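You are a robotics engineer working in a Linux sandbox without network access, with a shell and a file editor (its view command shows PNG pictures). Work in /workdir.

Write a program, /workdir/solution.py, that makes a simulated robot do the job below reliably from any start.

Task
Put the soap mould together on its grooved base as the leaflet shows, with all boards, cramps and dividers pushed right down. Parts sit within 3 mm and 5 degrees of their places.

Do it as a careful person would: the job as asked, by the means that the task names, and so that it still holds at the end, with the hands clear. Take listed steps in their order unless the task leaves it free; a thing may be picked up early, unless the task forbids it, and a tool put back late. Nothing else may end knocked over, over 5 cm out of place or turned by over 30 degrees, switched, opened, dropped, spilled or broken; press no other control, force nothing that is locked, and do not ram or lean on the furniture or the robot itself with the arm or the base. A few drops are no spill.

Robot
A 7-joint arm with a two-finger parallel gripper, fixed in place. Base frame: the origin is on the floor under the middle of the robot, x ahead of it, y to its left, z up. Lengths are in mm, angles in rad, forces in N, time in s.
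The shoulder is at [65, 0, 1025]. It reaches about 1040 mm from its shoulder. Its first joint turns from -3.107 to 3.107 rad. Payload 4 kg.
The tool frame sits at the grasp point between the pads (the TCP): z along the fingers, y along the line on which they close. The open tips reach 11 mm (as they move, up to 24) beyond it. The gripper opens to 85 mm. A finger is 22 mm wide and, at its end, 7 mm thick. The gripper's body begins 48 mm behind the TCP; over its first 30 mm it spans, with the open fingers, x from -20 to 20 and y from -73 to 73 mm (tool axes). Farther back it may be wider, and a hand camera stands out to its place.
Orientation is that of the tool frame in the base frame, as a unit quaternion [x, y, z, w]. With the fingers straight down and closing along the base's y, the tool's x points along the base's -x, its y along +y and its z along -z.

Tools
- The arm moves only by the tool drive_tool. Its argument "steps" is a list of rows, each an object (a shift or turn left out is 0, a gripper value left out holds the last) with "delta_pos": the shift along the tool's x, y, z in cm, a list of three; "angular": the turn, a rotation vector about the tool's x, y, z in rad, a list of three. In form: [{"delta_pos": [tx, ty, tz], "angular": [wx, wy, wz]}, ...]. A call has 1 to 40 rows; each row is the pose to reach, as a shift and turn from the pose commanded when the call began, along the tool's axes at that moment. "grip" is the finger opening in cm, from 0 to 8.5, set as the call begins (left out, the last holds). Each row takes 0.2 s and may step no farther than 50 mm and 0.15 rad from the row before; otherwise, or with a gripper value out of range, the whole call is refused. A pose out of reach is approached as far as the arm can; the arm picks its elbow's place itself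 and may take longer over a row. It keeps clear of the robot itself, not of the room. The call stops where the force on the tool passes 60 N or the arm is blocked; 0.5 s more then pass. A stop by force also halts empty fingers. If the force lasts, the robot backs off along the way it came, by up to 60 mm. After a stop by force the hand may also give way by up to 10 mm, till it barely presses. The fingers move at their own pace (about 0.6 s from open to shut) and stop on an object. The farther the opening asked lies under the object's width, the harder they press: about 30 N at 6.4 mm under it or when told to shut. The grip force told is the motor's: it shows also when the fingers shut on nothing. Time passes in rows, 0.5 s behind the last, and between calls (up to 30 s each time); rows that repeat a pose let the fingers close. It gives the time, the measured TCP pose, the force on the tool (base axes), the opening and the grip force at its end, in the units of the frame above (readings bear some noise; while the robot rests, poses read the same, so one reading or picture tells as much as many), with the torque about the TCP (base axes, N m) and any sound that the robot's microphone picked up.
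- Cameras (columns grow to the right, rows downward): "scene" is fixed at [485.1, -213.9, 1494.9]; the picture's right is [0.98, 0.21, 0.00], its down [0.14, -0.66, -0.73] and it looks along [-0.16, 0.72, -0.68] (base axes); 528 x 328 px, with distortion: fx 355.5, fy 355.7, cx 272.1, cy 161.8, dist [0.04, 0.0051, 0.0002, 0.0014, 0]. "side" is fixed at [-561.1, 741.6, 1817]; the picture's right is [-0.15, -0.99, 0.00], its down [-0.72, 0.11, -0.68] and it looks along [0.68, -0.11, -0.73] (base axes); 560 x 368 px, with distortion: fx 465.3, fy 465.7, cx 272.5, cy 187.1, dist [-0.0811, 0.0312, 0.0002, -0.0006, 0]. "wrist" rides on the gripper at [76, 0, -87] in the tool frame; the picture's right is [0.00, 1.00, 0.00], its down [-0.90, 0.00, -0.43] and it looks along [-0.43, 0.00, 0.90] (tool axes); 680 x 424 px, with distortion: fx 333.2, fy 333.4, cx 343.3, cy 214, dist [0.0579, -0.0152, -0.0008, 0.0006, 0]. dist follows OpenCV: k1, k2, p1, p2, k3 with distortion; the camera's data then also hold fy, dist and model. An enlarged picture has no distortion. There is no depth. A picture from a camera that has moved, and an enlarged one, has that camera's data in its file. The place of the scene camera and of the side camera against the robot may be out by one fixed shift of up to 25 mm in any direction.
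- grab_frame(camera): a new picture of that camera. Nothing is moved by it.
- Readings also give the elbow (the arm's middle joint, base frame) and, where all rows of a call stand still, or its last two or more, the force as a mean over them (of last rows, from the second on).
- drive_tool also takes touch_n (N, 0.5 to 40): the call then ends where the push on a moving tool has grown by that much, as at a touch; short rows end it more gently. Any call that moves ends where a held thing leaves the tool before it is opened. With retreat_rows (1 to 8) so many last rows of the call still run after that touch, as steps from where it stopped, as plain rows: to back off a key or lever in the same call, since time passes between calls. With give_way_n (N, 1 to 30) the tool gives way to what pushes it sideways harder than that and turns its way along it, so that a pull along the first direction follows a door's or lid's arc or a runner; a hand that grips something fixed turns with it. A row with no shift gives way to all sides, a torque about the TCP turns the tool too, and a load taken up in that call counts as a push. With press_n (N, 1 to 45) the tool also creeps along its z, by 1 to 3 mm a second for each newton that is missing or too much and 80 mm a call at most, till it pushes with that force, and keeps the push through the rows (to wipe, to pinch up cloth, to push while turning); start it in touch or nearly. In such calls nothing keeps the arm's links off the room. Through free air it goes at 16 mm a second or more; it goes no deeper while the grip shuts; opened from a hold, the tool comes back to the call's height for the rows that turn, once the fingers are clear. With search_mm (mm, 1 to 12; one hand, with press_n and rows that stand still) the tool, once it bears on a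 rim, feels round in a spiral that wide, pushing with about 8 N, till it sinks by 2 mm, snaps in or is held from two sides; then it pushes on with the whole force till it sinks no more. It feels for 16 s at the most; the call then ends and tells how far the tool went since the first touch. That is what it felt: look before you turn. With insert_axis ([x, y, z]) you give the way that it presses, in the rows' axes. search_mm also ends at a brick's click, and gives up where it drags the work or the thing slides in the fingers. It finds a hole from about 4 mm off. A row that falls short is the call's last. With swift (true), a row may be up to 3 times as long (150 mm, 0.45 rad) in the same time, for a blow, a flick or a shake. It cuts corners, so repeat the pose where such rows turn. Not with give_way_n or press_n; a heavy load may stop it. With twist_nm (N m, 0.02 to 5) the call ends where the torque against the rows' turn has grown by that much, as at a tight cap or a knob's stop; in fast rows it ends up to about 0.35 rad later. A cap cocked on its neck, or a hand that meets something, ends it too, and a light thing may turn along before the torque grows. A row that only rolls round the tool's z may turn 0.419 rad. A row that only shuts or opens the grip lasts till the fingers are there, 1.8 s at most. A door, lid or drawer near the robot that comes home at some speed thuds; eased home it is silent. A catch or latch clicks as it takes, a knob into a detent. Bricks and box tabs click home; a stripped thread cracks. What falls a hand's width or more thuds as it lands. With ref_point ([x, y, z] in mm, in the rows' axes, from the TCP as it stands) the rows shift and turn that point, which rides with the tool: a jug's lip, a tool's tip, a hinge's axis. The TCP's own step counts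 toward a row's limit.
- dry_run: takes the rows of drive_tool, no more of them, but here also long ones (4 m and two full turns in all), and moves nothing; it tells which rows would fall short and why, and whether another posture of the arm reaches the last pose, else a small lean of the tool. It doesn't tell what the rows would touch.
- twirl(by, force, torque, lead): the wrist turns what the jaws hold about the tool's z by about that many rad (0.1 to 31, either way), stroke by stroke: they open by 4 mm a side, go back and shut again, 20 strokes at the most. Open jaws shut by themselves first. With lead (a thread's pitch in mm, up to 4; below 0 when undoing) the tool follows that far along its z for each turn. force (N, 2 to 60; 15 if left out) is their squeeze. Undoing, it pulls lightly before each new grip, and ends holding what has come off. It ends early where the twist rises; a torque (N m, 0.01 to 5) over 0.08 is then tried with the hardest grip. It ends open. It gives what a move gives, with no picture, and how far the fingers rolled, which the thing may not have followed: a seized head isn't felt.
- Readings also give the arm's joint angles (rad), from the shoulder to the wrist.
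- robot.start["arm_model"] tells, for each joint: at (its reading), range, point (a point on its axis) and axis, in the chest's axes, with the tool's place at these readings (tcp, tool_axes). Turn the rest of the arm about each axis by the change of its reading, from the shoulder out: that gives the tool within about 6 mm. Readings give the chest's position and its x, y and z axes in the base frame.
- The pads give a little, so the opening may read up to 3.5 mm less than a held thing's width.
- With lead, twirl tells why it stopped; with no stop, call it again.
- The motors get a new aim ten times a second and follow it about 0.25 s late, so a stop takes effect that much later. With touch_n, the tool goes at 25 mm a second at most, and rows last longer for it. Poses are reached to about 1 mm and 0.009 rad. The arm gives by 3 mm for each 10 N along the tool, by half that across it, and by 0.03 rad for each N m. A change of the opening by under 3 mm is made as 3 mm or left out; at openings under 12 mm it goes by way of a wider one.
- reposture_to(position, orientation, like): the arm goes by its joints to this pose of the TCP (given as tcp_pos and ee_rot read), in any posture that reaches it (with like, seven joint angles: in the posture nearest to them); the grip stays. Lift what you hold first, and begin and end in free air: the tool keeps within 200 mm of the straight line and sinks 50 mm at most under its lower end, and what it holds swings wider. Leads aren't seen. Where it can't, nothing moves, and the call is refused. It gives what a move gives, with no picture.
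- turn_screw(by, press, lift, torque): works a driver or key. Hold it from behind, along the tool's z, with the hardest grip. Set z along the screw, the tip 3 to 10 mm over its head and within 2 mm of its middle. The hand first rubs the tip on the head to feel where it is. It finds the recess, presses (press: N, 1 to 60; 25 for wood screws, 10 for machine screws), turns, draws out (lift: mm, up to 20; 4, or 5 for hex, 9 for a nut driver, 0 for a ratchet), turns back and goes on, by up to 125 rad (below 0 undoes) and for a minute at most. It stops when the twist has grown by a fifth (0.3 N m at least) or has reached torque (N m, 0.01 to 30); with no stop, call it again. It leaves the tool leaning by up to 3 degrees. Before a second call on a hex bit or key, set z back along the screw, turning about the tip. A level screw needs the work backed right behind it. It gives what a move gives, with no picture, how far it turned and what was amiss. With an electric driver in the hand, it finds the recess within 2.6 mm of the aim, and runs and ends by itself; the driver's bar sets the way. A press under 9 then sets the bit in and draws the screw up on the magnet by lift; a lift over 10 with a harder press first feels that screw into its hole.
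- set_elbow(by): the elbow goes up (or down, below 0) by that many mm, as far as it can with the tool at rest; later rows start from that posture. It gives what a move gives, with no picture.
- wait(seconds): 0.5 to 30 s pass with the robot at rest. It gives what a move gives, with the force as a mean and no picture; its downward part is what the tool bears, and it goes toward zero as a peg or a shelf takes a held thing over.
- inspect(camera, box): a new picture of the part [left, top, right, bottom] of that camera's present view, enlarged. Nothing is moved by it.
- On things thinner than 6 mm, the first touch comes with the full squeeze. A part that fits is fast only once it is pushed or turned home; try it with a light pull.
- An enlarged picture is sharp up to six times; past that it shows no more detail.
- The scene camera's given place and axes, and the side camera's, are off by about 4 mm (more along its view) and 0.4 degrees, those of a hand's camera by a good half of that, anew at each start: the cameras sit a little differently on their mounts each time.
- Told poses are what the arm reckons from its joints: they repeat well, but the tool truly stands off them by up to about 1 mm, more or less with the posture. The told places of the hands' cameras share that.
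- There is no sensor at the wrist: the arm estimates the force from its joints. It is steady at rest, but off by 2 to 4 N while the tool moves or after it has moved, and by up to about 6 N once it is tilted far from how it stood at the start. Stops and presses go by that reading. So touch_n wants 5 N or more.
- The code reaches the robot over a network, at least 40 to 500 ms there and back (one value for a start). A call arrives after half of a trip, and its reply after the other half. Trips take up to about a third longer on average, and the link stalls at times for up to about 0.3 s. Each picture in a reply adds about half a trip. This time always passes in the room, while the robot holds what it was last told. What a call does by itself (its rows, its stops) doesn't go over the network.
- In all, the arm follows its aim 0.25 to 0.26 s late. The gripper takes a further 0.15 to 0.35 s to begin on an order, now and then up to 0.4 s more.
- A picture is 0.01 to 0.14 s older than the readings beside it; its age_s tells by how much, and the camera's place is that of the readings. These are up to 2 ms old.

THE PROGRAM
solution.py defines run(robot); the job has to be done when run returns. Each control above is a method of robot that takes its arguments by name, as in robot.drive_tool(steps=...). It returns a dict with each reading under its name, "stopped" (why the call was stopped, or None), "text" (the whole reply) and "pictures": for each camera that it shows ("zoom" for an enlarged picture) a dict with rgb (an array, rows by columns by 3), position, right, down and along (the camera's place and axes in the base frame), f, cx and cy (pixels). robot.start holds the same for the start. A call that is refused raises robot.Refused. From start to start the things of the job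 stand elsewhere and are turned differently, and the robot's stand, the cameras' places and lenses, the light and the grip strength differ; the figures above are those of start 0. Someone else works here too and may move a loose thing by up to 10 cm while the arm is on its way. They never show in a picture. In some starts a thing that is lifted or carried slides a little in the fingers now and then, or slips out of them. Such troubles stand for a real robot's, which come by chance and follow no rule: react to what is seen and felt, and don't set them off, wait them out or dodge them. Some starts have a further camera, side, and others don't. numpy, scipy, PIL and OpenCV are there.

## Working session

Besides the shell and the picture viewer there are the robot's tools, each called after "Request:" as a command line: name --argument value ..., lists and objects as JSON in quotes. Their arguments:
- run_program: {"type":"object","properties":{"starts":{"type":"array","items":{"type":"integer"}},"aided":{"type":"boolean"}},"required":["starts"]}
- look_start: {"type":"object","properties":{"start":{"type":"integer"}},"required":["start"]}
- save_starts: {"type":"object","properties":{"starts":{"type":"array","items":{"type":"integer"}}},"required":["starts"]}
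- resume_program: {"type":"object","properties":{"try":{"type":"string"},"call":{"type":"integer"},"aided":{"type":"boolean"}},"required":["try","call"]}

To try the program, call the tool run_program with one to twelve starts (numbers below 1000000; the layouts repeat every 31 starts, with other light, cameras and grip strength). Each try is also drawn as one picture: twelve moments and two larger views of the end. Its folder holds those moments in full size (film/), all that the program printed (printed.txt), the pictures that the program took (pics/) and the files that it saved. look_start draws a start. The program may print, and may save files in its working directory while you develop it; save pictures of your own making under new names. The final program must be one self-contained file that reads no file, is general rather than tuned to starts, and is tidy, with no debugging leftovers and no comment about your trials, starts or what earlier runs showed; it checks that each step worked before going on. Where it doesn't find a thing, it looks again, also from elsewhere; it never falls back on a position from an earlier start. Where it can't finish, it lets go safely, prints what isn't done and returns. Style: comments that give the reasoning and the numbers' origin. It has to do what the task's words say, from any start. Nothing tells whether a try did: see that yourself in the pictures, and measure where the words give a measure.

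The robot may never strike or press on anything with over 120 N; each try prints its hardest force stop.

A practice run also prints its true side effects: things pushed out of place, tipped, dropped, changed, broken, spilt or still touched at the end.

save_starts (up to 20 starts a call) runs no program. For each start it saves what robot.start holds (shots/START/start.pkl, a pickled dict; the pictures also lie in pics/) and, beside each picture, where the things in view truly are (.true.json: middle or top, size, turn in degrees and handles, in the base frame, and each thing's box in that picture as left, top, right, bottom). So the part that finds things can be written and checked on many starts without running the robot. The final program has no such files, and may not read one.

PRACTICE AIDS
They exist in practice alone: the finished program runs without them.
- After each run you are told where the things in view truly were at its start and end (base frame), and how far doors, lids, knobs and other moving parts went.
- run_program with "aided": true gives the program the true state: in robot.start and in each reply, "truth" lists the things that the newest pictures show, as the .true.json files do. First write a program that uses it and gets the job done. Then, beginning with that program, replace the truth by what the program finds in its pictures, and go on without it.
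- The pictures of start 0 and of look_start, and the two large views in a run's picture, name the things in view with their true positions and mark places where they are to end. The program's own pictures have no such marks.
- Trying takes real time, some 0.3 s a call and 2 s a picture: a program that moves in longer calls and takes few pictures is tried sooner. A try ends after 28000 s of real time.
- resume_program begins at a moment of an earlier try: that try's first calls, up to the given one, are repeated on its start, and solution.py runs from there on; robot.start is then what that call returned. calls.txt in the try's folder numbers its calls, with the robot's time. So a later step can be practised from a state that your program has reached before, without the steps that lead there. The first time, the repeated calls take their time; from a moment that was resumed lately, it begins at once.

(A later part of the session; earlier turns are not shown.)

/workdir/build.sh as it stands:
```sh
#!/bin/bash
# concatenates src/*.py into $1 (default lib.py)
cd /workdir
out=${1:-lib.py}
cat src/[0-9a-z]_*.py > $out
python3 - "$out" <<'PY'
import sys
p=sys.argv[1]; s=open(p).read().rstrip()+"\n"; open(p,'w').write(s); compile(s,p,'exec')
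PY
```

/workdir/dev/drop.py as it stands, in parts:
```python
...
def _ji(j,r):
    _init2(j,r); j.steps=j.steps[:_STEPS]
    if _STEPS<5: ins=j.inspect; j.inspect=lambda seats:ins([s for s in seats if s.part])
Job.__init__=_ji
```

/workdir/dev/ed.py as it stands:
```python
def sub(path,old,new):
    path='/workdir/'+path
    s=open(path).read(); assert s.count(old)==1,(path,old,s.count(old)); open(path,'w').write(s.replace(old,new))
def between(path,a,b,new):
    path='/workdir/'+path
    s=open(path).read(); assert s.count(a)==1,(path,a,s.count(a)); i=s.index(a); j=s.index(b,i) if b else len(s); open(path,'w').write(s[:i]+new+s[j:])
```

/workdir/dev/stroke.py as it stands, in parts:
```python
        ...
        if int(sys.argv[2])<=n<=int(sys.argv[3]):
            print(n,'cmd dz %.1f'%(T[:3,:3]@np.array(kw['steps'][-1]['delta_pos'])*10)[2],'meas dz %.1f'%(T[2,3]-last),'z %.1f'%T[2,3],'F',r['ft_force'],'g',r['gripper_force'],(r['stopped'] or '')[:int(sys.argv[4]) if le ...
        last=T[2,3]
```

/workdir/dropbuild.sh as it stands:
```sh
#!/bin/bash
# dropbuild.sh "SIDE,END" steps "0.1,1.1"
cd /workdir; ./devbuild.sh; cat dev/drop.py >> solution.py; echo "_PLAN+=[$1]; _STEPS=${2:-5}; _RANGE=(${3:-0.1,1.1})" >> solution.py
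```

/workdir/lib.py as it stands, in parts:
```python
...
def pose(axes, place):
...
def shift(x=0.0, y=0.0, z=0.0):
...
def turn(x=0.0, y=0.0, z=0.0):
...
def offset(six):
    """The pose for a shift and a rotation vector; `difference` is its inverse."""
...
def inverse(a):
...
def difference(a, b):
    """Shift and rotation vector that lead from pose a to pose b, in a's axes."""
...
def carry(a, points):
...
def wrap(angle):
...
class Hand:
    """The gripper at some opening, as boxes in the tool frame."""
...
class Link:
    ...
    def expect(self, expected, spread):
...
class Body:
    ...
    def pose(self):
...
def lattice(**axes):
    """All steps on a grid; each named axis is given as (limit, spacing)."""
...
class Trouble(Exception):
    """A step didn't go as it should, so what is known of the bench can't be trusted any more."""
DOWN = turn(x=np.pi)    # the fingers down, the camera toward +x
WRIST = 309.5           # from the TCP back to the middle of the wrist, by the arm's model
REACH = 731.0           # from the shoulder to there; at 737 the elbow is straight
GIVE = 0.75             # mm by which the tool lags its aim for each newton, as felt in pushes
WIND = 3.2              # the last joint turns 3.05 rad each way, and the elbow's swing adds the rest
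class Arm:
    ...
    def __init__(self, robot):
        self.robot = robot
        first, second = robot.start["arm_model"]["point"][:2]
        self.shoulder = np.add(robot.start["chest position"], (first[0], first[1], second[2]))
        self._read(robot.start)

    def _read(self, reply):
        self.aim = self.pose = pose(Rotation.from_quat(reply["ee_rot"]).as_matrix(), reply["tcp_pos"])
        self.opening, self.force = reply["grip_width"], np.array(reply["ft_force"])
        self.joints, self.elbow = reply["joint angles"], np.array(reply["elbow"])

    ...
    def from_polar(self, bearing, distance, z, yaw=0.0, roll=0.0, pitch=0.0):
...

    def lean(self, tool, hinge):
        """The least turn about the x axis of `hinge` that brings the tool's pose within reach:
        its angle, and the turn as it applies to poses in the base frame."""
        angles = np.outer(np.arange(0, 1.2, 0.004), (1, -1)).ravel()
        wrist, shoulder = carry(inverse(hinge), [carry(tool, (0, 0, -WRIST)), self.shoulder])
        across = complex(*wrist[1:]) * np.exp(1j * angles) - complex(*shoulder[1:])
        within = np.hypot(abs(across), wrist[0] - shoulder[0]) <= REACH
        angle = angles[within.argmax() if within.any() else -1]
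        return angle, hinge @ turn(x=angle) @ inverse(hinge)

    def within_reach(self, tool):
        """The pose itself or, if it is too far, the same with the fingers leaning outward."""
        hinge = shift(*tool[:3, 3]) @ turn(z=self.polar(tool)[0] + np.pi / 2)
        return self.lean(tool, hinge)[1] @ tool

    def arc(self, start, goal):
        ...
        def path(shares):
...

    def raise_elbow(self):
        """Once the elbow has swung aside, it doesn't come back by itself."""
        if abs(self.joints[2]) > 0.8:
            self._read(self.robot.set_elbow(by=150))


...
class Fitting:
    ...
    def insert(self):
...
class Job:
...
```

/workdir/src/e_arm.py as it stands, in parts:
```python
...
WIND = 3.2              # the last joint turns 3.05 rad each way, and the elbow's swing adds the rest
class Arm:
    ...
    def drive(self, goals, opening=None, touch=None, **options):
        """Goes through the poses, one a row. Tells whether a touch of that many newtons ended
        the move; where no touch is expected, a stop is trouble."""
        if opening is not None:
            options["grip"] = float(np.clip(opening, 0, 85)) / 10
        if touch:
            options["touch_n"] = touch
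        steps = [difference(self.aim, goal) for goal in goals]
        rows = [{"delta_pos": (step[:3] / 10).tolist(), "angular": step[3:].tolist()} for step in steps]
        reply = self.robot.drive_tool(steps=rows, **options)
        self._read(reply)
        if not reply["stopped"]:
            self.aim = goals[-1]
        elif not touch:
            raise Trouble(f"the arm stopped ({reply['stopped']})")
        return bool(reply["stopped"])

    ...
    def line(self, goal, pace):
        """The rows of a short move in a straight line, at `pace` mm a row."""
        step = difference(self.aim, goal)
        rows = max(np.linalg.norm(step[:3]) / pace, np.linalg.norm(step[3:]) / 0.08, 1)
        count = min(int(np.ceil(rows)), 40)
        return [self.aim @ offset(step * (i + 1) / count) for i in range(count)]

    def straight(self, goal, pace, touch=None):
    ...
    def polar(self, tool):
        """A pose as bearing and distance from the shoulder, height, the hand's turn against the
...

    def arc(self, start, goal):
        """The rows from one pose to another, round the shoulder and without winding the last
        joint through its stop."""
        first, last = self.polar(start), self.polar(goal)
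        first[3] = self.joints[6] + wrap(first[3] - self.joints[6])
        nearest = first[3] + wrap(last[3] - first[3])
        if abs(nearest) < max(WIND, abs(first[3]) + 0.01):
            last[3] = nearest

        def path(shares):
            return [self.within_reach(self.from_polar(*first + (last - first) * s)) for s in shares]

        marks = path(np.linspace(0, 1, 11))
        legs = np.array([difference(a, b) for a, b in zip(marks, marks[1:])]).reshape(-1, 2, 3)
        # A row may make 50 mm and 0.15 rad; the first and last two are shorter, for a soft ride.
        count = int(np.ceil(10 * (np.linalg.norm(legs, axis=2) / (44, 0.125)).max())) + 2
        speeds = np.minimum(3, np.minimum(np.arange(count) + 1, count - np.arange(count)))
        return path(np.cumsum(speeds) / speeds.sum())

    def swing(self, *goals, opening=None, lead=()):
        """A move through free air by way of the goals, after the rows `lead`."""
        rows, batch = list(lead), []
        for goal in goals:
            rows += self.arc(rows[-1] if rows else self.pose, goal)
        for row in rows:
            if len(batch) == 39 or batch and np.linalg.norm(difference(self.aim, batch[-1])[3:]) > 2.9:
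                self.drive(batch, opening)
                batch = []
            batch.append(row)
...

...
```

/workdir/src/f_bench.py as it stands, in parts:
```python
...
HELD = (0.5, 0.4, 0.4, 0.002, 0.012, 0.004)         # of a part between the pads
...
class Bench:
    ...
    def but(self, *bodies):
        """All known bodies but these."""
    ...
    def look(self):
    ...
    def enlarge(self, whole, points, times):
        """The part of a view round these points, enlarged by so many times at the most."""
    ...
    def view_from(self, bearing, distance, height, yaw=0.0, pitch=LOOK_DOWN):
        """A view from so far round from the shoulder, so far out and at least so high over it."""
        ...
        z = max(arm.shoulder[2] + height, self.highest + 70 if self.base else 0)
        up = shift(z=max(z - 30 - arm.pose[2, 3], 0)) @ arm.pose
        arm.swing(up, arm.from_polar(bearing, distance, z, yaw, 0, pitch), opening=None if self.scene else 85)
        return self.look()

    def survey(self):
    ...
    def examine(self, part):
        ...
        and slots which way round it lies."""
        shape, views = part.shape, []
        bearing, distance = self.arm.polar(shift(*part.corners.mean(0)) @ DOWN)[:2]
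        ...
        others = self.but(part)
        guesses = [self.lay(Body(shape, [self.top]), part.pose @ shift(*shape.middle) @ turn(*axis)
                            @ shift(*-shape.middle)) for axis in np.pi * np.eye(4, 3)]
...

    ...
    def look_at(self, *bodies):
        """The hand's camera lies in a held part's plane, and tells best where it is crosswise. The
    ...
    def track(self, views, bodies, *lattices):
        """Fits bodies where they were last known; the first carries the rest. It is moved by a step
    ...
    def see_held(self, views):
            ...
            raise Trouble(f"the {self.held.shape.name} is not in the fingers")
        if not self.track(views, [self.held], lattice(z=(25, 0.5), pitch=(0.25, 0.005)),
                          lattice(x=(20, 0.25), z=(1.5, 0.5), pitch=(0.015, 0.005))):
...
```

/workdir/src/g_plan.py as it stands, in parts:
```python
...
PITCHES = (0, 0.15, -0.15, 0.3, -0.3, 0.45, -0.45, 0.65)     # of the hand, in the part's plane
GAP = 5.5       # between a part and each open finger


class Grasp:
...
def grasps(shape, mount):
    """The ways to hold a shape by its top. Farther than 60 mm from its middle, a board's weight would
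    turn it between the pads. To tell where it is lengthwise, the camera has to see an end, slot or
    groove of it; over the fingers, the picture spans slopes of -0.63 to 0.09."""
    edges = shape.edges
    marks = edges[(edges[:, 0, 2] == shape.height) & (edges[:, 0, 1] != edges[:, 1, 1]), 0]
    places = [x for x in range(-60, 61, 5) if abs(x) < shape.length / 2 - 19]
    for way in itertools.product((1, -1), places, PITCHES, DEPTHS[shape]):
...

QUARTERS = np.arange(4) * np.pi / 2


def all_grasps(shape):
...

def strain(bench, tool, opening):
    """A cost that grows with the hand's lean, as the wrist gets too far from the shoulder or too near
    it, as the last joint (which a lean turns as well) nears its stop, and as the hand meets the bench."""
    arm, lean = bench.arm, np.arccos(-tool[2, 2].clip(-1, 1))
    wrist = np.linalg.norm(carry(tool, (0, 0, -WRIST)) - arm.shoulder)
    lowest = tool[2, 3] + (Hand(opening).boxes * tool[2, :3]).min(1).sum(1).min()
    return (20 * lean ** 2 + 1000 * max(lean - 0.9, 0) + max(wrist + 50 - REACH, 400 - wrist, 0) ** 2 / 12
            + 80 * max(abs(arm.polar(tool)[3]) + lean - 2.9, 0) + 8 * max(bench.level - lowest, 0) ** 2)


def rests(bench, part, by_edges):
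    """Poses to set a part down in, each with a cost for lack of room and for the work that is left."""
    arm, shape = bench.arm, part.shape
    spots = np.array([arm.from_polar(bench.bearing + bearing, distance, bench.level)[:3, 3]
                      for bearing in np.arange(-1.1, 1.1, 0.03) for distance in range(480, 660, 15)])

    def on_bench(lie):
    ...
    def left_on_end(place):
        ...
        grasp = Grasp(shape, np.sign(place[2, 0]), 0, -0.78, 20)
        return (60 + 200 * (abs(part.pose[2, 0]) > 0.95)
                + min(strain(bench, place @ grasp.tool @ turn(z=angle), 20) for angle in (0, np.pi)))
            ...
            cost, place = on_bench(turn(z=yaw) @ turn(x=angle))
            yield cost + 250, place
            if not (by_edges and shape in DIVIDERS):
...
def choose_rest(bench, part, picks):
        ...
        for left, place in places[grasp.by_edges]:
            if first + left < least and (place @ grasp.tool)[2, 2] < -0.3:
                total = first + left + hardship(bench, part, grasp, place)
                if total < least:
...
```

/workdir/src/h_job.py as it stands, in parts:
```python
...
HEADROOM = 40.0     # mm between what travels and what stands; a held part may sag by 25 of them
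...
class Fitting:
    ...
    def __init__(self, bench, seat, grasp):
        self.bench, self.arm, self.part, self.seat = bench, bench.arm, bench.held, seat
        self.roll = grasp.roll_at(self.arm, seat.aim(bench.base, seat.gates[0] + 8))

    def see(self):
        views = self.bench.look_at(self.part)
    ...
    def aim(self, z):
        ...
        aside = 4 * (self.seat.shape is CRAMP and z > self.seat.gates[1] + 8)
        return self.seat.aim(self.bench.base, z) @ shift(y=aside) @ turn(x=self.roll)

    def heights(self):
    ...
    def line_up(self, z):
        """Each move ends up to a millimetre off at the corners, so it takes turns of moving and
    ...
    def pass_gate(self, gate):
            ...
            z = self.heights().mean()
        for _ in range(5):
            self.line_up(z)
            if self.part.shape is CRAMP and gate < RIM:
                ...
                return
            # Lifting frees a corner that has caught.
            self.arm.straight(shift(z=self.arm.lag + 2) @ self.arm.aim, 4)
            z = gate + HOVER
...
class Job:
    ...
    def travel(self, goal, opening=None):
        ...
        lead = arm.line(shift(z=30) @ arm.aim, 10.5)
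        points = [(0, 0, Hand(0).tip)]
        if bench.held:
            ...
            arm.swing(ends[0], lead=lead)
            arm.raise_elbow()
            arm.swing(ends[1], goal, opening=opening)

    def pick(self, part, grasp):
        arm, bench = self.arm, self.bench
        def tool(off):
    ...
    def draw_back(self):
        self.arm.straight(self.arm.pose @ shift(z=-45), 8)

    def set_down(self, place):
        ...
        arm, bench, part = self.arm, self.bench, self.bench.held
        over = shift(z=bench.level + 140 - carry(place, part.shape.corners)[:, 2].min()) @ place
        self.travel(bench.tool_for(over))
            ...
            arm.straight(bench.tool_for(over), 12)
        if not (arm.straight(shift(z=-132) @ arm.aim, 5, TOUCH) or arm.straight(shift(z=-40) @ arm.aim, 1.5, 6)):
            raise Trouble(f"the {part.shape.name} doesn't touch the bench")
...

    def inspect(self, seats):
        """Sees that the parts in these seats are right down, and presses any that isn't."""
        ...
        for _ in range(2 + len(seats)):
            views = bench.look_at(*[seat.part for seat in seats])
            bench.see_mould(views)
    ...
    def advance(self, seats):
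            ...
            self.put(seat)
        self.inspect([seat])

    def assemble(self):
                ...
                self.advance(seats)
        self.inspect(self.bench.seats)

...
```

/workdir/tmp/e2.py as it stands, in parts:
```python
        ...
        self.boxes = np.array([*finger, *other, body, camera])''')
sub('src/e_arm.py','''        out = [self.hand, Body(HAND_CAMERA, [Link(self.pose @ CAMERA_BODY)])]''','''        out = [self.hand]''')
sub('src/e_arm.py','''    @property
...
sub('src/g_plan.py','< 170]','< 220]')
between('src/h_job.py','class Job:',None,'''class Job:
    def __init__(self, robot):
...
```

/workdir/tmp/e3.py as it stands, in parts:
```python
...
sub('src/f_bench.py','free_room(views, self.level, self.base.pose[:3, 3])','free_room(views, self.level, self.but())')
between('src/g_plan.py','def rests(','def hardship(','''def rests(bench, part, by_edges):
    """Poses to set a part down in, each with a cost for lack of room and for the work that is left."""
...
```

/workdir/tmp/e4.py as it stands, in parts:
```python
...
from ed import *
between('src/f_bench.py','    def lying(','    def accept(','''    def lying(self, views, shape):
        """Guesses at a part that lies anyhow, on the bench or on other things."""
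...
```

View /workdir/runs/027_start2/film.png

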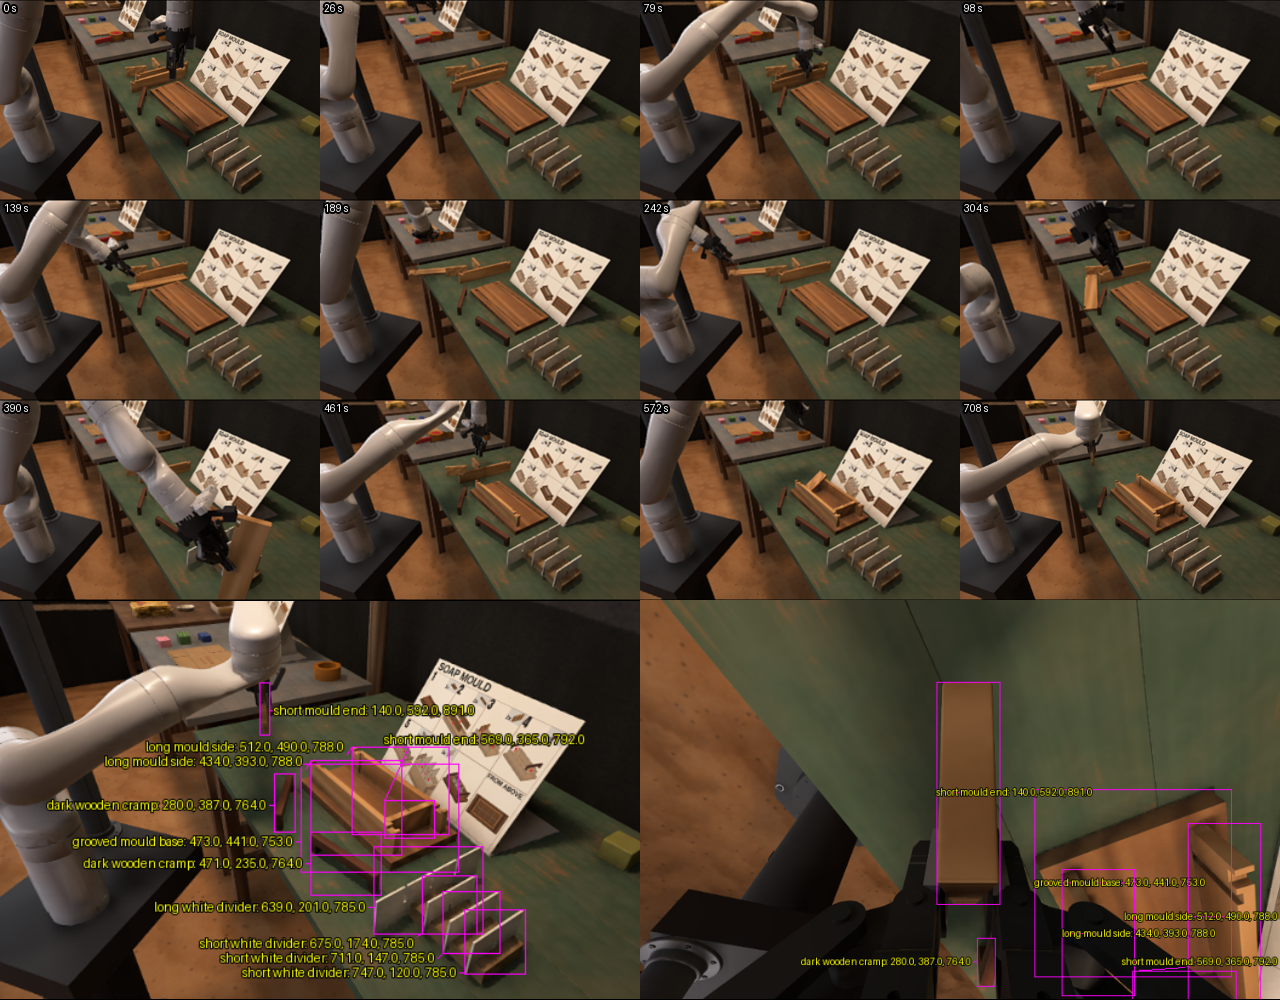

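```bash
cd /workdir && grep -E "PICK|SETDOWN|EXAMINE" runs/027_start2/log.txt | cut -c1-150; python3 dev/show.py runs/027_start2 3 0.55 74 78 79 128 131 132
```

```text
  24   36.9 PICK long side [290.8 584.7 741.4] x 40 pitch 0.00 depth 30 roll 0.00
  62  129.4 EXAMINE long side True [281.1 591.0 748.0] up [ 0. -1. -0.] miss [ 0.93231132 -1.03578389  1.02571389]
  62  129.4 PICK long side [302.2 568.3 748.0] x -100.0 pitch 0.78 depth 11.000000000000004 roll 0.00
  75  146.1 SETDOWN [-19.2 669.9 904.1] up [-1.0 0.0 0.0] cost 511 polar [1.7 639.6 1018.1 1.9 0.0 -0.8 0.0]
  88  179.4 PICK long side [-19.2 670.4 877.2] x 20.000000000000018 pitch -0.78 depth 28 roll 0.00
 116  232.7 EXAMINE long side True [12.9 634.2 748.4] up [0.01 1.   0.01] miss [ 1.10322626 -0.17664916  0.55671917]
 116  232.7 PICK long side [-1.8 661.5 748.2] x 100.0 pitch -0.78 depth 11.00000000000001 roll 0.00
 129  249.3 SETDOWN [199.5 495.1 903.9] up [-1.0 0.0 0.0] cost 147 polar [1.3 481.1 1016.6 0.7 -0.0 0.8 0.0]
 141  276.4 PICK long side [199.9 494.2 876.0] x 0.0 pitch 0.78 depth 28 roll 0.00
 170  334.5 EXAMINE long side True [181.6 466.6 748.4] up [ 0. -1.  0.] miss [ 0.35533917 -0.57699324  0.63618303]
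 170  334.5 PICK long side [209.5 480.2 748.3] x 40.000000000000014 pitch 0.78 depth 11.000000000000004 roll 0.00
 183  350.3 SETDOWN [735.9 -6.7 904.4] up [1.0 0.0 -0.0] cost 152 polar [-0.0 643.7 878.0 -1.6 0.0 -0.8 0.0]
 195  373.1 PICK long side [736.5 -6.5 905.2] x 20.000000000000018 pitch -0.78 depth 28 roll 0.00
 208  390.1 SETDOWN [629.9 14.0 741.2] up [0.0 0.0 1.0] cost 107 polar [0.1 541.7 803.6 2.5 0.0 -0.8 0.0]
 221  416.2 PICK long side [630.8 14.7 741.1] x 40 pitch 0.00 depth 30 roll 0.00
 253  448.4 PICK long side [293.0 677.4 742.2] x 40 pitch 0.00 depth 30 roll 0.00
 283  489.8 PICK short end [128.5 641.4 741.8] x 0 pitch 0.00 depth 28 roll 0.00
 313  523.7 PICK short end [207.8 741.0 741.0] x 0 pitch 0.15 depth 28 roll -0.02
 351  588.3 EXAMINE short end True [394.7 532.0 803.0] up [ 0.57 -0.82  0.01] miss [-0.69677203 -1.04134408  1.0364846 ]
 351  588.3 PICK short end [416.2 514.9 802.8] x -14.500000000000002 pitch -0.78 depth 11.000000000000004 roll 0.00
 364  601.1 SETDOWN [216.6 581.4 800.9] up [1.0 0.0 -0.0] cost 108 polar [1.3 570.5 800.8 0.7 0.0 0.8 0.0]
 376  621.5 PICK short end [216.7 581.1 801.2] x 0.0 pitch -0.78 depth 28 roll 0.00
 390  643.0 SETDOWN [157.0 577.0 741.6] up [0.0 0.0 1.0] cost 36 polar [1.4 583.8 793.3 1.6 -0.0 -0.8 0.0]
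 400  658.0 SETDOWN [141.7 594.5 741.0] up [0.0 0.0 1.0] cost 28 polar [1.5 599.8 792.7 1.6 0.0 -0.8 0.0]
 410  671.2 SETDOWN [141.7 594.5 741.0] up [0.0 0.0 1.0] cost 28 polar [1.5 599.8 792.8 1.6 0.0 -0.8 0.0]
 420  689.6 SETDOWN [141.7 594.5 741.0] up [0.0 0.0 1.0] cost 28 polar [1.5 599.7 792.7 1.6 0.0 -0.8 0.0]
```

View /workdir/tmp/a.png

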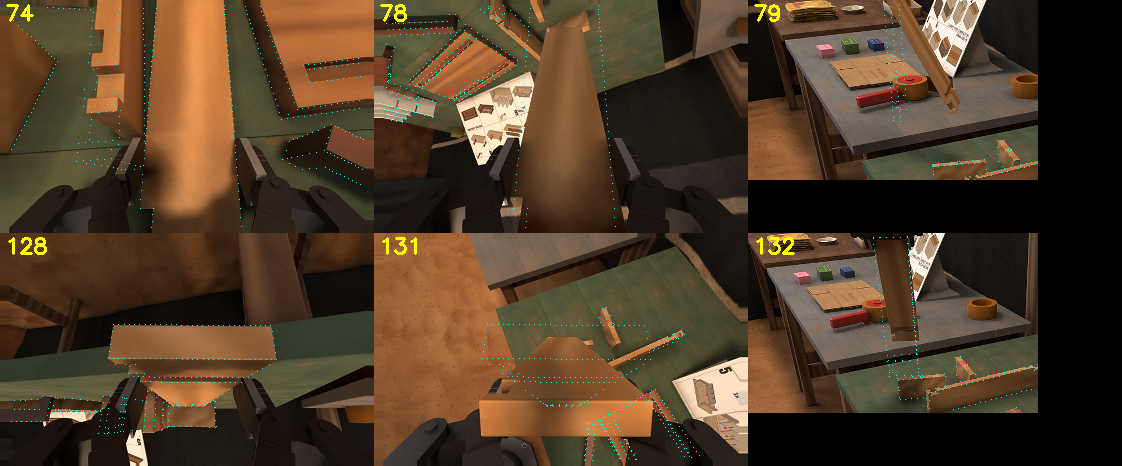

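```bash
cd /workdir && cat > tmp/e5.py <<'EOF'
import sys; sys.path.insert(0,'dev')
from ed import *
sub('src/e_arm.py','''WRIST = 309.5           # from the TCP back to the middle of the wrist, by the arm's model
REACH = 731.0           # from the shoulder to there; at 737 the elbow is straight
''','''UPPER_ARM, FOREARM, WRIST = 421.0, 314.5, 309.5     # by the arm's model; the last is on to the TCP
REACH = 731.0           # from the shoulder to the wrist, with the elbow all but straight
''')
sub('src/e_arm.py','''    def lean(self, tool, hinge):''','''    def posture(self, tool):
        """The joint angles for a pose, with the elbow straight up."""
        x, y, z = wrist = carry(tool, (0, 0, -WRIST)) - self.shoulder
        span = np.clip(np.linalg.norm(wrist), 200, REACH)
        bend = np.arccos((span ** 2 - UPPER_ARM ** 2 - FOREARM ** 2) / (2 * UPPER_ARM * FOREARM))
        slant = np.arctan2(np.hypot(x, y), z) - np.angle(UPPER_ARM + FOREARM * np.exp(1j * bend))
        hand = turn(y=-slant - bend) @ turn(z=-np.arctan2(y, x)) @ tool
        return np.array([np.arctan2(y, x), slant, 0, bend, np.arctan2(-hand[1, 2], hand[0, 2]),
                         np.arccos(hand[2, 2].clip(-1, 1)), np.arctan2(hand[2, 1], hand[2, 0])])

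    def lean(self, tool, hinge):''')
sub('src/e_arm.py','''        """The pose itself or, if it is too far, the same with the fingers leaning outward."""''',
'''        """The pose itself or, if it is too far or would bend the wrist to its stop at 2.04 rad,
        the same with the fingers leaning outward."""''')
sub('src/e_arm.py','''        return self.lean(tool, hinge)[1] @ tool
''','''        tool = self.lean(tool, hinge)[1] @ tool
        return hinge @ turn(x=min(1.97 - self.posture(tool)[5], 0)) @ inverse(hinge) @ tool
''')
between('src/e_arm.py','    def raise_elbow',None,'''    def reposture(self, goal):
        """A move through free air by the joints. Unlike rows, it brings a swung elbow or a
        flipped shoulder or wrist back, with which joints would soon meet their stops."""
        goal = self.within_reach(goal)
        reply = self.robot.reposture_to(position=goal[:3, 3].tolist(), like=self.posture(goal).tolist(),
                                        orientation=Rotation.from_matrix(goal[:3, :3]).as_quat().tolist())
        self._read(reply)
        if reply["stopped"]:
            raise Trouble(f"the arm stopped ({reply['stopped']})")

    def raise_elbow(self):
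        """Once the elbow has swung aside, it doesn't come back by itself."""
        if abs(self.joints[2]) > 0.8:
            self._read(self.robot.set_elbow(by=150))


''')
EOF
python3 tmp/e5.py; ./build.sh; cp lib.py solution.py; cat >> solution.py <<'EOF'

def run(robot):
    j=Job(robot); arm=j.arm; b=j.bench; t=[0]
    rd=arm._read
    def r2(reply): t.append(reply['time_s']); rd(reply); t[0]=reply['text']
    arm._read=r2
    z=arm.shoulder[2]
    print('bearing %.2f'%b.bearing)
    for p in [(b.bearing+.75,420,z+50,0,0,.445),(b.bearing-.75,600,z-50,2.8),(b.bearing+.75,700,z-50,-2.8),(b.bearing,600,z-50,3.1),(b.bearing,600,z+100,1.5,0,.78),(b.bearing-1,700,z-50,0,0,0),(b.bearing+1,700,z-50,0,0,0)]:
        g=arm.within_reach(arm.from_polar(*p))
        try: arm.reposture(g); print('%.1f s'%(t[-1]-(t[-2] if len(t)>2 else 0)),np.round(arm.joints-arm.posture(g),2),np.round(difference(g,arm.pose)[:3],1),round(arm.joints[5],2))
        except robot.Refused as e: print('refused',e)
    print([l for l in t[0].split('\n') if l.split(':')[0] not in ('time_s','tcp_pos','ee_rot','ft_force','moment','grip_width','gripper_force','joint angles','elbow','chest position','chest axes')])
EOF
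```

```text
(no output)
```

Request:
run_program --starts '[6,21]' --aided true

```text
start 6: the program ran to its end; ended at 72 s after 7 calls; force stops 0; side effects: none; picture: runs/028_start6/film.png
truly, at the start (base frame, mm): grooved mould base middle [660.0, 180.0, 759.0], turned -87.0 degrees; long mould side middle [650.0, 414.0, 779.0], turned 9.0 degrees; short mould end middle [478.0, 542.0, 775.0], turned 158.0 degrees; dark wooden cramp middle [503.0, 173.0, 770.0], turned 2.0 degrees; long mould side middle [654.0, 468.0, 779.0], turned 7.0 degrees; short mould end middle [634.0, 628.0, 775.0], turned 111.0 degrees; dark wooden cramp middle [532.0, 277.0, 770.0], turned 5.0 degrees; long white divider middle [676.0, -59.0, 791.0], turned 20.0 degrees; short white divider middle [692.0, -101.0, 791.0], turned -70.0 degrees; short white divider middle [707.0, -143.0, 791.0], turned -70.0 degrees; short white divider middle [723.0, -185.0, 791.0], turned -70.0 degrees; divider holder middle [700.0, -122.0, 763.0], turned -70.0 degrees
truly, at the end (base frame, mm): grooved mould base middle [660.0, 180.0, 759.0], turned -87.0 degrees; long mould side middle [650.0, 414.0, 779.0], turned 9.0 degrees; short mould end middle [478.0, 542.0, 775.0], turned 158.0 degrees; dark wooden cramp middle [503.0, 173.0, 770.0], turned 2.0 degrees; long mould side middle [654.0, 468.0, 779.0], turned 7.0 degrees; short mould end middle [634.0, 628.0, 775.0], turned 111.0 degrees; dark wooden cramp middle [532.0, 277.0, 770.0], turned 5.0 degrees; long white divider middle [676.0, -59.0, 791.0], turned 20.0 degrees; short white divider middle [692.0, -101.0, 791.0], turned -70.0 degrees; short white divider middle [707.0, -143.0, 791.0], turned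 -70.0 degrees; short white divider middle [723.0, -185.0, 791.0], turned -70.0 degrees
bearing 0.47
10.2 s [-0.31  0.01 -0.29 -0.01 -0.03  0.    0.03] [ 0.2 -0.1 -0.1] 0.83
9.1 s [-0.03  0.   -0.05 -0.01  0.03  0.   -0.01] [-0.4 -0.1 -0.5] 1.43
17.2 s [ 0.01  0.01  0.11 -0.03 -0.1   0.02  0.02] [-0.  -0.1 -0.3] 1.76
17.9 s [-0.06  0.01 -0.13 -0.01  0.09  0.01 -0.05] [-0.1  0.4 -0.2] 1.43
5.1 s [-0.01 -0.   -0.03  0.    0.03 -0.01 -0.  ] [ 0.6  0.1 -0.1] 1.84
6.1 s [-0.   -0.    0.01  0.   -0.01  0.    0.  ] [-0.3 -0.2 -0. ] 1.74
6.2 s [ 0.01  0.    0.05 -0.01 -0.05  0.01  0.01] [ 0.2 -0.3  0.1] 1.74
[]

start 21: the program ran to its end; ended at 69 s after 7 calls; force stops 0; side effects: none; picture: runs/028_start21/film.png
truly, at the start (base frame, mm): grooved mould base middle [520.0, 460.0, 755.0], turned 134.0 degrees; long mould side middle [289.0, 540.0, 775.0], turned 45.0 degrees; short mould end middle [158.0, 568.0, 771.0], turned 118.0 degrees; dark wooden cramp middle [389.0, 180.0, 766.0], turned 40.0 degrees; long mould side middle [285.0, 596.0, 775.0], turned 42.0 degrees; short mould end middle [302.0, 777.0, 771.0], turned -19.0 degrees; dark wooden cramp middle [345.0, 350.0, 766.0], turned 148.0 degrees; long white divider middle [640.0, 240.0, 787.0], turned 48.0 degrees; short white divider middle [673.0, 210.0, 787.0], turned -42.0 degrees; short white divider middle [707.0, 180.0, 787.0], turned -42.0 degrees; short white divider middle [740.0, 150.0, 787.0], turned -42.0 degrees; divider holder middle [690.0, 195.0, 759.0], turned -42.0 degrees
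truly, at the end (base frame, mm): grooved mould base middle [520.0, 460.0, 755.0], turned 134.0 degrees; long mould side middle [289.0, 540.0, 775.0], turned 45.0 degrees; short mould end middle [158.0, 568.0, 771.0], turned 118.0 degrees; dark wooden cramp middle [389.0, 180.0, 766.0], turned 40.0 degrees; long mould side middle [285.0, 596.0, 775.0], turned 42.0 degrees; short mould end middle [302.0, 777.0, 771.0], turned -19.0 degrees; dark wooden cramp middle [345.0, 350.0, 766.0], turned 148.0 degrees; long white divider middle [640.0, 240.0, 787.0], turned 48.0 degrees; short white divider middle [673.0, 210.0, 787.0], turned -42.0 degrees; short white divider middle [707.0, 180.0, 787.0], turned -42.0 degrees; short white divider middle [740.0, 150.0, 787.0], turned -42.0 degrees
bearing 0.80
7.5 s [ 0.05 -0.    0.06  0.   -0.   -0.    0.01] [-0.2 -0.   0.5] 0.83
8.9 s [-0.02  0.   -0.04 -0.    0.02  0.   -0.01] [-0.1  0.5 -0. ] 1.42
16.9 s [ 0.01  0.    0.1  -0.01 -0.09  0.01  0.01] [-0.3  0.3  0.3] 1.75
17.7 s [-0.05  0.01 -0.11 -0.    0.08  0.   -0.04] [-0.1 -0.1  0.1] 1.42
4.8 s [-0.01  0.   -0.04 -0.01  0.04 -0.01 -0.01] [-0.2  0.2 -0.2] 1.85
5.8 s [-0.    0.    0.02 -0.01 -0.03  0.    0.01] [ 0.2  0.6 -0.3] 1.74
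6.9 s [ 0.01  0.    0.09 -0.01 -0.08  0.01  0.01] [-0.3 -0.3 -0.2] 1.74
[]
```

```bash
cd /workdir && grep -h " proud " runs/025_*/log.txt runs/026_*/log.txt runs/027_*/log.txt | sed -E 's/.*proud ([a-z ]+) \[.*\] ([0-9.]+).*/\2 \1/' | sort -n | head -12 | tr '\n' ';'; grep -h -c " proud " runs/025_*/log.txt; python3 dev/show.py runs/027_start6 2 0.7 363 364
```

```text
0.61 cramp;0.64 cramp;0.64 cramp;0.65 cramp;0.65 cramp;0.67 cramp;0.67 short end;0.68 cramp;0.68 cramp;0.68 cramp;0.69 cramp;0.70 short divider;20
20
20
1
```

View /workdir/tmp/a.png

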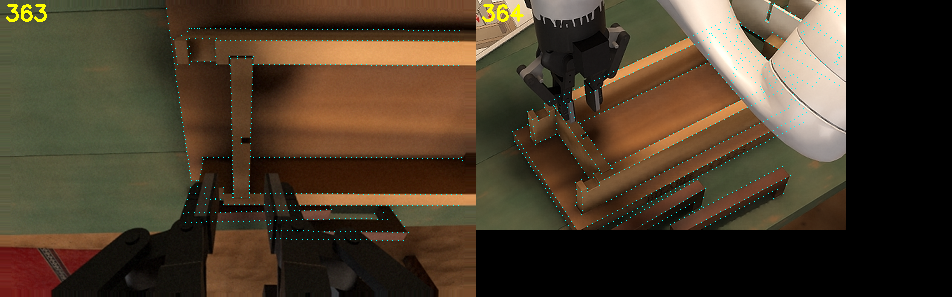

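```bash
cd /workdir && cat > tmp/e6.py <<'EOF'
import sys; sys.path.insert(0,'dev')
from ed import *
between('src/e_arm.py','    def reposture(',None,'''    def untwist(self):
        """A swung elbow or a flipped shoulder or wrist doesn't come back by itself, and soon brings
        a joint to its stop. This needs 50 mm of free air under the hand."""
        goal = self.within_reach(shift(z=30) @ self.pose)
        if abs(self.joints - self.posture(goal))[:6].max() > 0.9:
            with contextlib.suppress(self.robot.Refused):
                self._read(self.robot.reposture_to(position=goal[:3, 3].tolist(), like=self.posture(goal).tolist(),
                                                   orientation=Rotation.from_matrix(goal[:3, :3]).as_quat().tolist()))


''')
sub('src/e_arm.py','''        if not reply["stopped"]:
            self.aim''','''        if "out of reach" in reply["text"]:
            raise OutOfReach("the arm falls short")
        if not reply["stopped"]:
            self.aim''')
sub('src/e_arm.py','''

DOWN = ''','''

class OutOfReach(Trouble):
    """A joint came to its stop, or the arm to the robot's own body."""


DOWN = ''')
sub('src/e_arm.py','return [self.aim @ offset(step * (i + 1) / count) for i in range(count)]','return [self.within_reach(self.aim @ offset(step * (i + 1) / count)) for i in range(count)]')
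sub('src/f_bench.py','''        up = shift(z=max(z - 30 - arm.pose[2, 3], 0)) @ arm.pose
        arm.swing(up, arm.from_polar(bearing, distance, z, yaw, 0, pitch), opening=None if self.scene else 85)
        return self.look()
''','''        with contextlib.suppress(OutOfReach):       # a view from near there does as well
            if arm.pose[2, 3] < z - 50:
                arm.swing(shift(z=z - 30 - arm.pose[2, 3]) @ arm.pose)
            arm.untwist()
            arm.swing(arm.from_polar(bearing, distance, z, yaw, 0, pitch), opening=None if self.scene else 85)
        return self.look()

    def look_round(self, *bodies):
        """Enlarged views of some bodies from their left and right, and by the fixed camera."""
        corners = np.concatenate([body.corners for body in bodies])
        bearing, distance = self.arm.polar(shift(*corners.mean(0)) @ DOWN)[:2]
        frame = corners + 25 * np.sign(corners - corners.mean(0))
        views = [self.enlarge(self.view_from(bearing + aside / distance, distance - 90, -50), frame, 3)
                 for aside in (130, -130)]
        return views + [self.enlarge(self.scene, frame, 6)]
''')
between('src/f_bench.py','        shape, views = part.shape, []','        guesses = [self.lay','''        shape, views, others = part.shape, self.look_round(part), self.but(part)
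''')
between('src/f_bench.py','''        if not self.track(views, [self.held], lattice(z=(25''',None,'''        link, last = self.held.link, self.held.link.value
        steps = lattice(z=(25, 0.5), pitch=(0.2, 0.005)), lattice(x=(20, 0.25), z=(1.5, 0.5), pitch=(0.015, 0.005))
        for pitch in (*np.outer((0.3, 0.6, 0.9, 1.2), (1, -1)).ravel(), 0):
            if self.track(views, [self.held], *steps):
                return
            link.expect(last @ turn(y=pitch), HELD)
        raise Trouble(f"the {self.held.shape.name} has shifted in the fingers")


''')
between('src/g_plan.py','def strain(','def rests(','''def strain(bench, tool, opening):
    """A cost that grows as the hand meets the bench, and as the arm nears its limits there or on
    the way up: its reach, the stops of its wrist, and the straight wrist, at which that flips over."""
    arm = bench.arm
    lowest = tool[2, 3] + (Hand(opening).boxes * tool[2, :3]).min(1).sum(1).min()
    total = 8 * max(bench.level - lowest, 0) ** 2 + 20 * np.arccos(-tool[2, 2].clip(-1, 1)) ** 4
    for at in (tool, shift(z=OVERHEAD) @ tool):
        span = np.linalg.norm(carry(at, (0, 0, -WRIST)) - arm.shoulder)
        *_, twist, bend, spin = arm.posture(at)
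        excess = np.array([(span + 30 - REACH) / 100, abs(twist) - 1.5, 0.45 - bend, bend - 1.8,
                           abs(spin) - 2.7, abs(arm.polar(at)[3]) - 2.8, abs(spin - arm.polar(at)[3]) - 2])
        total += 2000 * (excess.clip(0) ** 2).sum()
    return total


''')
sub('src/g_plan.py','''QUARTERS = np.arange(4) * np.pi / 2
''','''QUARTERS = np.arange(4) * np.pi / 2
OVERHEAD = 130.0        # mm; from so high over the bench, clear of all that stands on it, a part is set down
''')
sub('src/g_plan.py','''            if first + left < least and (place @ grasp.tool)[2, 2] < -0.3:
''','''            hanging = (place @ grasp.pivot)[2, 3] - carry(place, part.shape.middle)[2] > OFF_MIDDLE
            if first + left < least and (place @ grasp.tool)[2, 2] < -0.3 and (abs(grasp.x) <= OFF_MIDDLE or hanging):
''')
sub('src/g_plan.py','''GAP = 5.5       # between a part and each open finger
''','''GAP = 5.5           # between a part and each open finger
OFF_MIDDLE = 60     # held farther from its middle, a board turns between the pads by its weight
''')
sub('src/g_plan.py','''    """The ways to hold a shape by its top. Farther than 60 mm from its middle, a board's weight would
    turn it between the pads. To tell where it is lengthwise, the camera has to see an end, slot or
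    groove of it; over the fingers, the picture spans slopes of -0.63 to 0.09."""''','''    """The ways to hold a shape by its top. To tell where it is lengthwise, the camera has to see an
    end, slot or groove of it; over the fingers, the picture spans slopes of -0.63 to 0.09."""''')
sub('src/g_plan.py','range(-60, 61, 5)','range(-OFF_MIDDLE, OFF_MIDDLE + 1, 5)')
sub('src/h_job.py','arm.raise_elbow()','arm.untwist()')
sub('src/h_job.py','''bench.level + 140 - carry''','''bench.level + OVERHEAD - carry''')
sub('src/h_job.py','shift(z=-132)','shift(z=8 - OVERHEAD)')
sub('src/h_job.py','''    def inspect(self, seats):''','''    def inspect(self, seats, look):''')
sub('src/h_job.py','''views = bench.look_at(*[seat.part for seat in seats])''','''views = look(*[seat.part for seat in seats])''')
sub('src/h_job.py','self.inspect([seat])','self.inspect([seat], bench.look_at)')
sub('src/h_job.py','self.inspect(self.bench.seats)','self.inspect(self.bench.seats, self.bench.look_round)')
sub('dev/drop.py','lambda seats:ins([s for s in seats if s.part])','lambda seats,look:ins([s for s in seats if s.part],look)')
sub('src/h_job.py','self.arm.straight(self.arm.pose @ shift(z=-45), 8)','self.arm.straight(self.arm.aim @ shift(z=-45), 8)')
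# dither at the gates
sub('src/h_job.py','''seat.gates[0] + 8))
''','''seat.gates[0] + 8))
        self.bias = np.eye(4)
''')
sub('src/h_job.py','@ shift(y=aside) @ turn','@ self.bias @ shift(y=aside) @ turn')
sub('src/h_job.py','''        for _ in range(5):
            self.line_up(z)''','''        for across in (0, 0.8, -0.8, 0, 0):
            self.line_up(z)
            self.bias = np.eye(4)''')
sub('src/h_job.py','''            # Lifting frees a corner that has caught.
''','''            # Lifting frees a corner that has caught. The next try keeps a little farther from it.
            self.bias = shift(np.clip(np.diff(self.heights())[0] / 4, -0.7, 0.7), across)
''')
EOF
python3 tmp/e6.py; ./build.sh;  python3 dev/t9.py 026_start{4,6,13,15,18}
```

```text
026_start4 10.0 s missing [] [('ort end', True, 1), ('ort end', True, 1), ('cramp', True, 0)]
    ort end [ 0.  1. -0.] 0.4s cost 1644 edges x 0 p -0.78 dep 11 w 55 | d 776 yaw 1.8 tilt -0.00 -0.78 strain 1473 | d 605 yaw 1.0 tilt 0.00 0.79 strain 8
    ort end [-1. -0.  0.] 1.0s cost 28 faces x 0 p 0.78 dep 28 w 14 | d 601 yaw -0.6 tilt 0.00 0.78 strain 9 | d 623 yaw 1.9 tilt -0.00 -0.79 strain 8
026_start6 9.2 s missing [] [('ng side', True, 1)]
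    ng side [-0.12 -0.99 -0.08] 0.6s cost 109 edges x 0 p -0.78 dep 11 w 62 | d 689 yaw -2.5 tilt -0.09 -0.90 strain 13 | d 621 yaw 1.0 tilt -0.00 0.79 strain 8
    ng side [ 1. -0. -0.] 1.2s cost 69 faces x -15 p 0.78 dep 12 w 14 | d 604 yaw -0.6 tilt -0.00 0.78 strain 7 | d 472 yaw 2.3 tilt 0.00 -0.79 strain 9
026_start13 5.3 s missing ['short divider'] [('divider', True, 0)]
    divider [0.73 0.08 0.68] 0.9s cost 19 faces x 0 p -0.78 dep 28 w 4 | d 599 yaw 2.6 tilt 0.08 0.04 strain 0 | d 634 yaw 2.3 tilt 0.00 -0.78 strain 7
026_start15 5.9 s missing ['short divider'] [('divider', True, 0), ('divider', True, 0)]
    divider [-0.23 -0.97 -0.08] 0.4s cost 270 edges x 0 p 0.40 dep 4 w 70 | d 720 yaw 0.5 tilt -0.09 0.17 strain 0 | d 582 yaw 1.1 tilt -0.00 0.40 strain 1
    divider [-0. -1.  0.] 0.4s cost 264 edges x 0 p 0.00 dep 4 w 70 | d 585 yaw 1.1 tilt -0.00 -0.00 strain 0 | d 600 yaw -0.5 tilt -0.00 0.00 strain 0
    divider [-0. -1. -0.] 0.4s cost 264 edges x 0 p 0.00 dep 4 w 70 | d 600 yaw -0.5 tilt -0.00 -0.00 strain 0 | d 600 yaw -0.5 tilt -0.00 0.00 strain 0
    divider [-0.    0.94  0.33] 0.6s cost 290 edges x 0 p 0.40 dep 4 w 70 | d 681 yaw 0.5 tilt 0.35 0.39 strain 6 | d 588 yaw -2.1 tilt 0.00 0.40 strain 1
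    divider [-0.  1. -0.] 0.4s cost 264 edges x 0 p 0.00 dep 4 w 70 | d 585 yaw 1.1 tilt -0.00 -0.00 strain 0 | d 600 yaw -0.5 tilt -0.00 0.00 strain 0
    divider [-0.  1.  0.] 0.3s cost 264 edges x 0 p 0.00 dep 4 w 70 | d 600 yaw -0.5 tilt -0.00 -0.00 strain 0 | d 600 yaw -0.5 tilt -0.00 0.00 strain 0
026_start18 9.5 s missing ['short divider', 'short divider'] [('divider', True, 1)]
    divider [-0.22 -0.98 -0.01] 0.4s cost 271 edges x 0 p 0.40 dep 4 w 70 | d 662 yaw 0.2 tilt -0.01 0.18 strain 0 | d 643 yaw 1.2 tilt -0.00 0.40 strain 1
    divider [ 0. -1. -0.] 0.4s cost 265 edges x 0 p 0.00 dep 4 w 70 | d 645 yaw 1.2 tilt -0.00 0.00 strain 0 | d 645 yaw 1.2 tilt -0.00 0.00 strain 0
    divider [ 0. -1. -0.] 0.4s cost 265 edges x 0 p 0.00 dep 4 w 70 | d 645 yaw 1.2 tilt -0.00 0.00 strain 0 | d 645 yaw 1.2 tilt -0.00 0.00 strain 0
```

```bash
cd /workdir && cat > tmp/e7.py <<'EOF'
import sys; sys.path.insert(0,'dev')
from ed import *
between('src/e_arm.py','    def arc(self','        def path(shares)','''    def arc(self, first, last):
        """The rows round the shoulder between two poses in polar form."""
''')
between('src/e_arm.py','    def swing(','            if len(batch) == 39','''    def route(self, start, goals):
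        """The rows by way of the goals, without winding the last joint through its stop."""
        first, wound = self.polar(start), self.joints[6] + self.joints[4] * np.cos(self.joints[5])
        first[3] = wound + wrap(first[3] - wound)
        for last in map(self.polar, goals):
            nearest = first[3] + wrap(last[3] - first[3])
            if abs(nearest) < max(WIND, abs(first[3]) + 0.05):
                last[3] = nearest
            yield from self.arc(first, last)
            first = last

    def swing(self, *goals, opening=None, lead=()):
        """A move through free air by way of the goals, after the rows `lead`."""
        batch = []
        for row in [*lead, *self.route(lead[-1] if lead else self.pose, goals)]:
''')
between('src/h_job.py','        points = [(0, 0, Hand(0).tip)]','    def pick(','''        stops = [lead[-1], goal]
        if max(stop[2, 2] for stop in stops) > -np.cos(0.7):
            # From one steep lean to another the wrist might flip, so the hand is righted in between.
            stops[1:1] = [arm.from_polar(*arm.polar(stop)[:4]) for stop in stops]
        points = carry(inverse(bench.hand.value), bench.held.corners) if bench.held else [(0, 0, Hand(0).tip)]
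        hang = max(tool[2, 3] - carry(tool, points)[:, 2].min() for tool in arm.route(lead[-1], stops))
        stops = [shift(z=max(bench.highest + HEADROOM + hang - stop[2, 3], 0)) @ stop for stop in stops]
        if bench.held:
            arm.swing(*stops, goal, lead=lead)
        else:
            arm.swing(stops[0], lead=lead)
            arm.untwist()
            arm.swing(*stops[1:], goal, opening=opening)

''')
between('src/g_plan.py','        excess = np.array','    return total','''        yaw = arm.polar(at)[3]
        excess = [(span + 25 - REACH) / 80, bend - 1.8, abs(yaw) - 2.8]
        excess += [abs(twist) - 1.6, abs(spin) - 2.7, abs(spin - yaw) - 2] if bend > 0.6 else [0.1, abs(yaw) - 2]
        total += 2000 * (np.maximum(excess, 0) ** 2).sum()
''')
sub('src/g_plan.py','yield cost + 250, place','yield cost + 300, place')
sub('src/g_plan.py','60 + 200 *','60 + 250 *')
EOF
python3 tmp/e7.py; ./build.sh;  python3 dev/t9.py 026_start{15,18}; ./dropbuild.sh SIDE,END 2 0.25,0.75
```

```text
026_start15 6.1 s missing ['short divider'] [('divider', True, 0), ('divider', True, 0)]
    divider [-0.23 -0.97 -0.08] 0.4s cost 176 edges x 26 p -0.78 dep 4 w 67 | d 692 yaw -2.8 tilt -0.22 -0.54 strain 2 | d 641 yaw -1.6 tilt 0.00 0.79 strain 8
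    divider [-1.  0. -0.] 0.7s cost 67 faces x 0 p 0.78 dep 28 w 4 | d 624 yaw 0.3 tilt -0.00 0.78 strain 47 | d 571 yaw 1.5 tilt -0.00 -0.79 strain 8
    divider [-0.    0.94  0.33] 0.6s cost 216 edges x 38 p -0.78 dep 4 w 70 | d 644 yaw -2.7 tilt -0.38 -0.75 strain 31 | d 635 yaw -1.3 tilt 0.00 0.79 strain 8
    divider [ 1. -0. -0.] 0.7s cost 67 faces x 0 p 0.78 dep 28 w 4 | d 624 yaw 0.3 tilt -0.00 0.78 strain 47 | d 571 yaw 1.5 tilt 0.00 -0.79 strain 8
026_start18 9.4 s missing ['short divider', 'short divider'] [('divider', True, 1)]
    divider [-0.22 -0.98 -0.01] 0.4s cost 192 edges x -13 p 0.78 dep 4 w 70 | d 644 yaw 0.2 tilt -0.01 0.56 strain 42 | d 680 yaw 1.8 tilt -0.00 -0.79 strain 8
    divider [-1.  0. -0.] 0.7s cost 58 faces x -10 p 0.40 dep 12 w 4 | d 666 yaw 0.3 tilt -0.00 0.40 strain 1 | d 638 yaw 1.6 tilt 0.00 -1.17 strain 38
```

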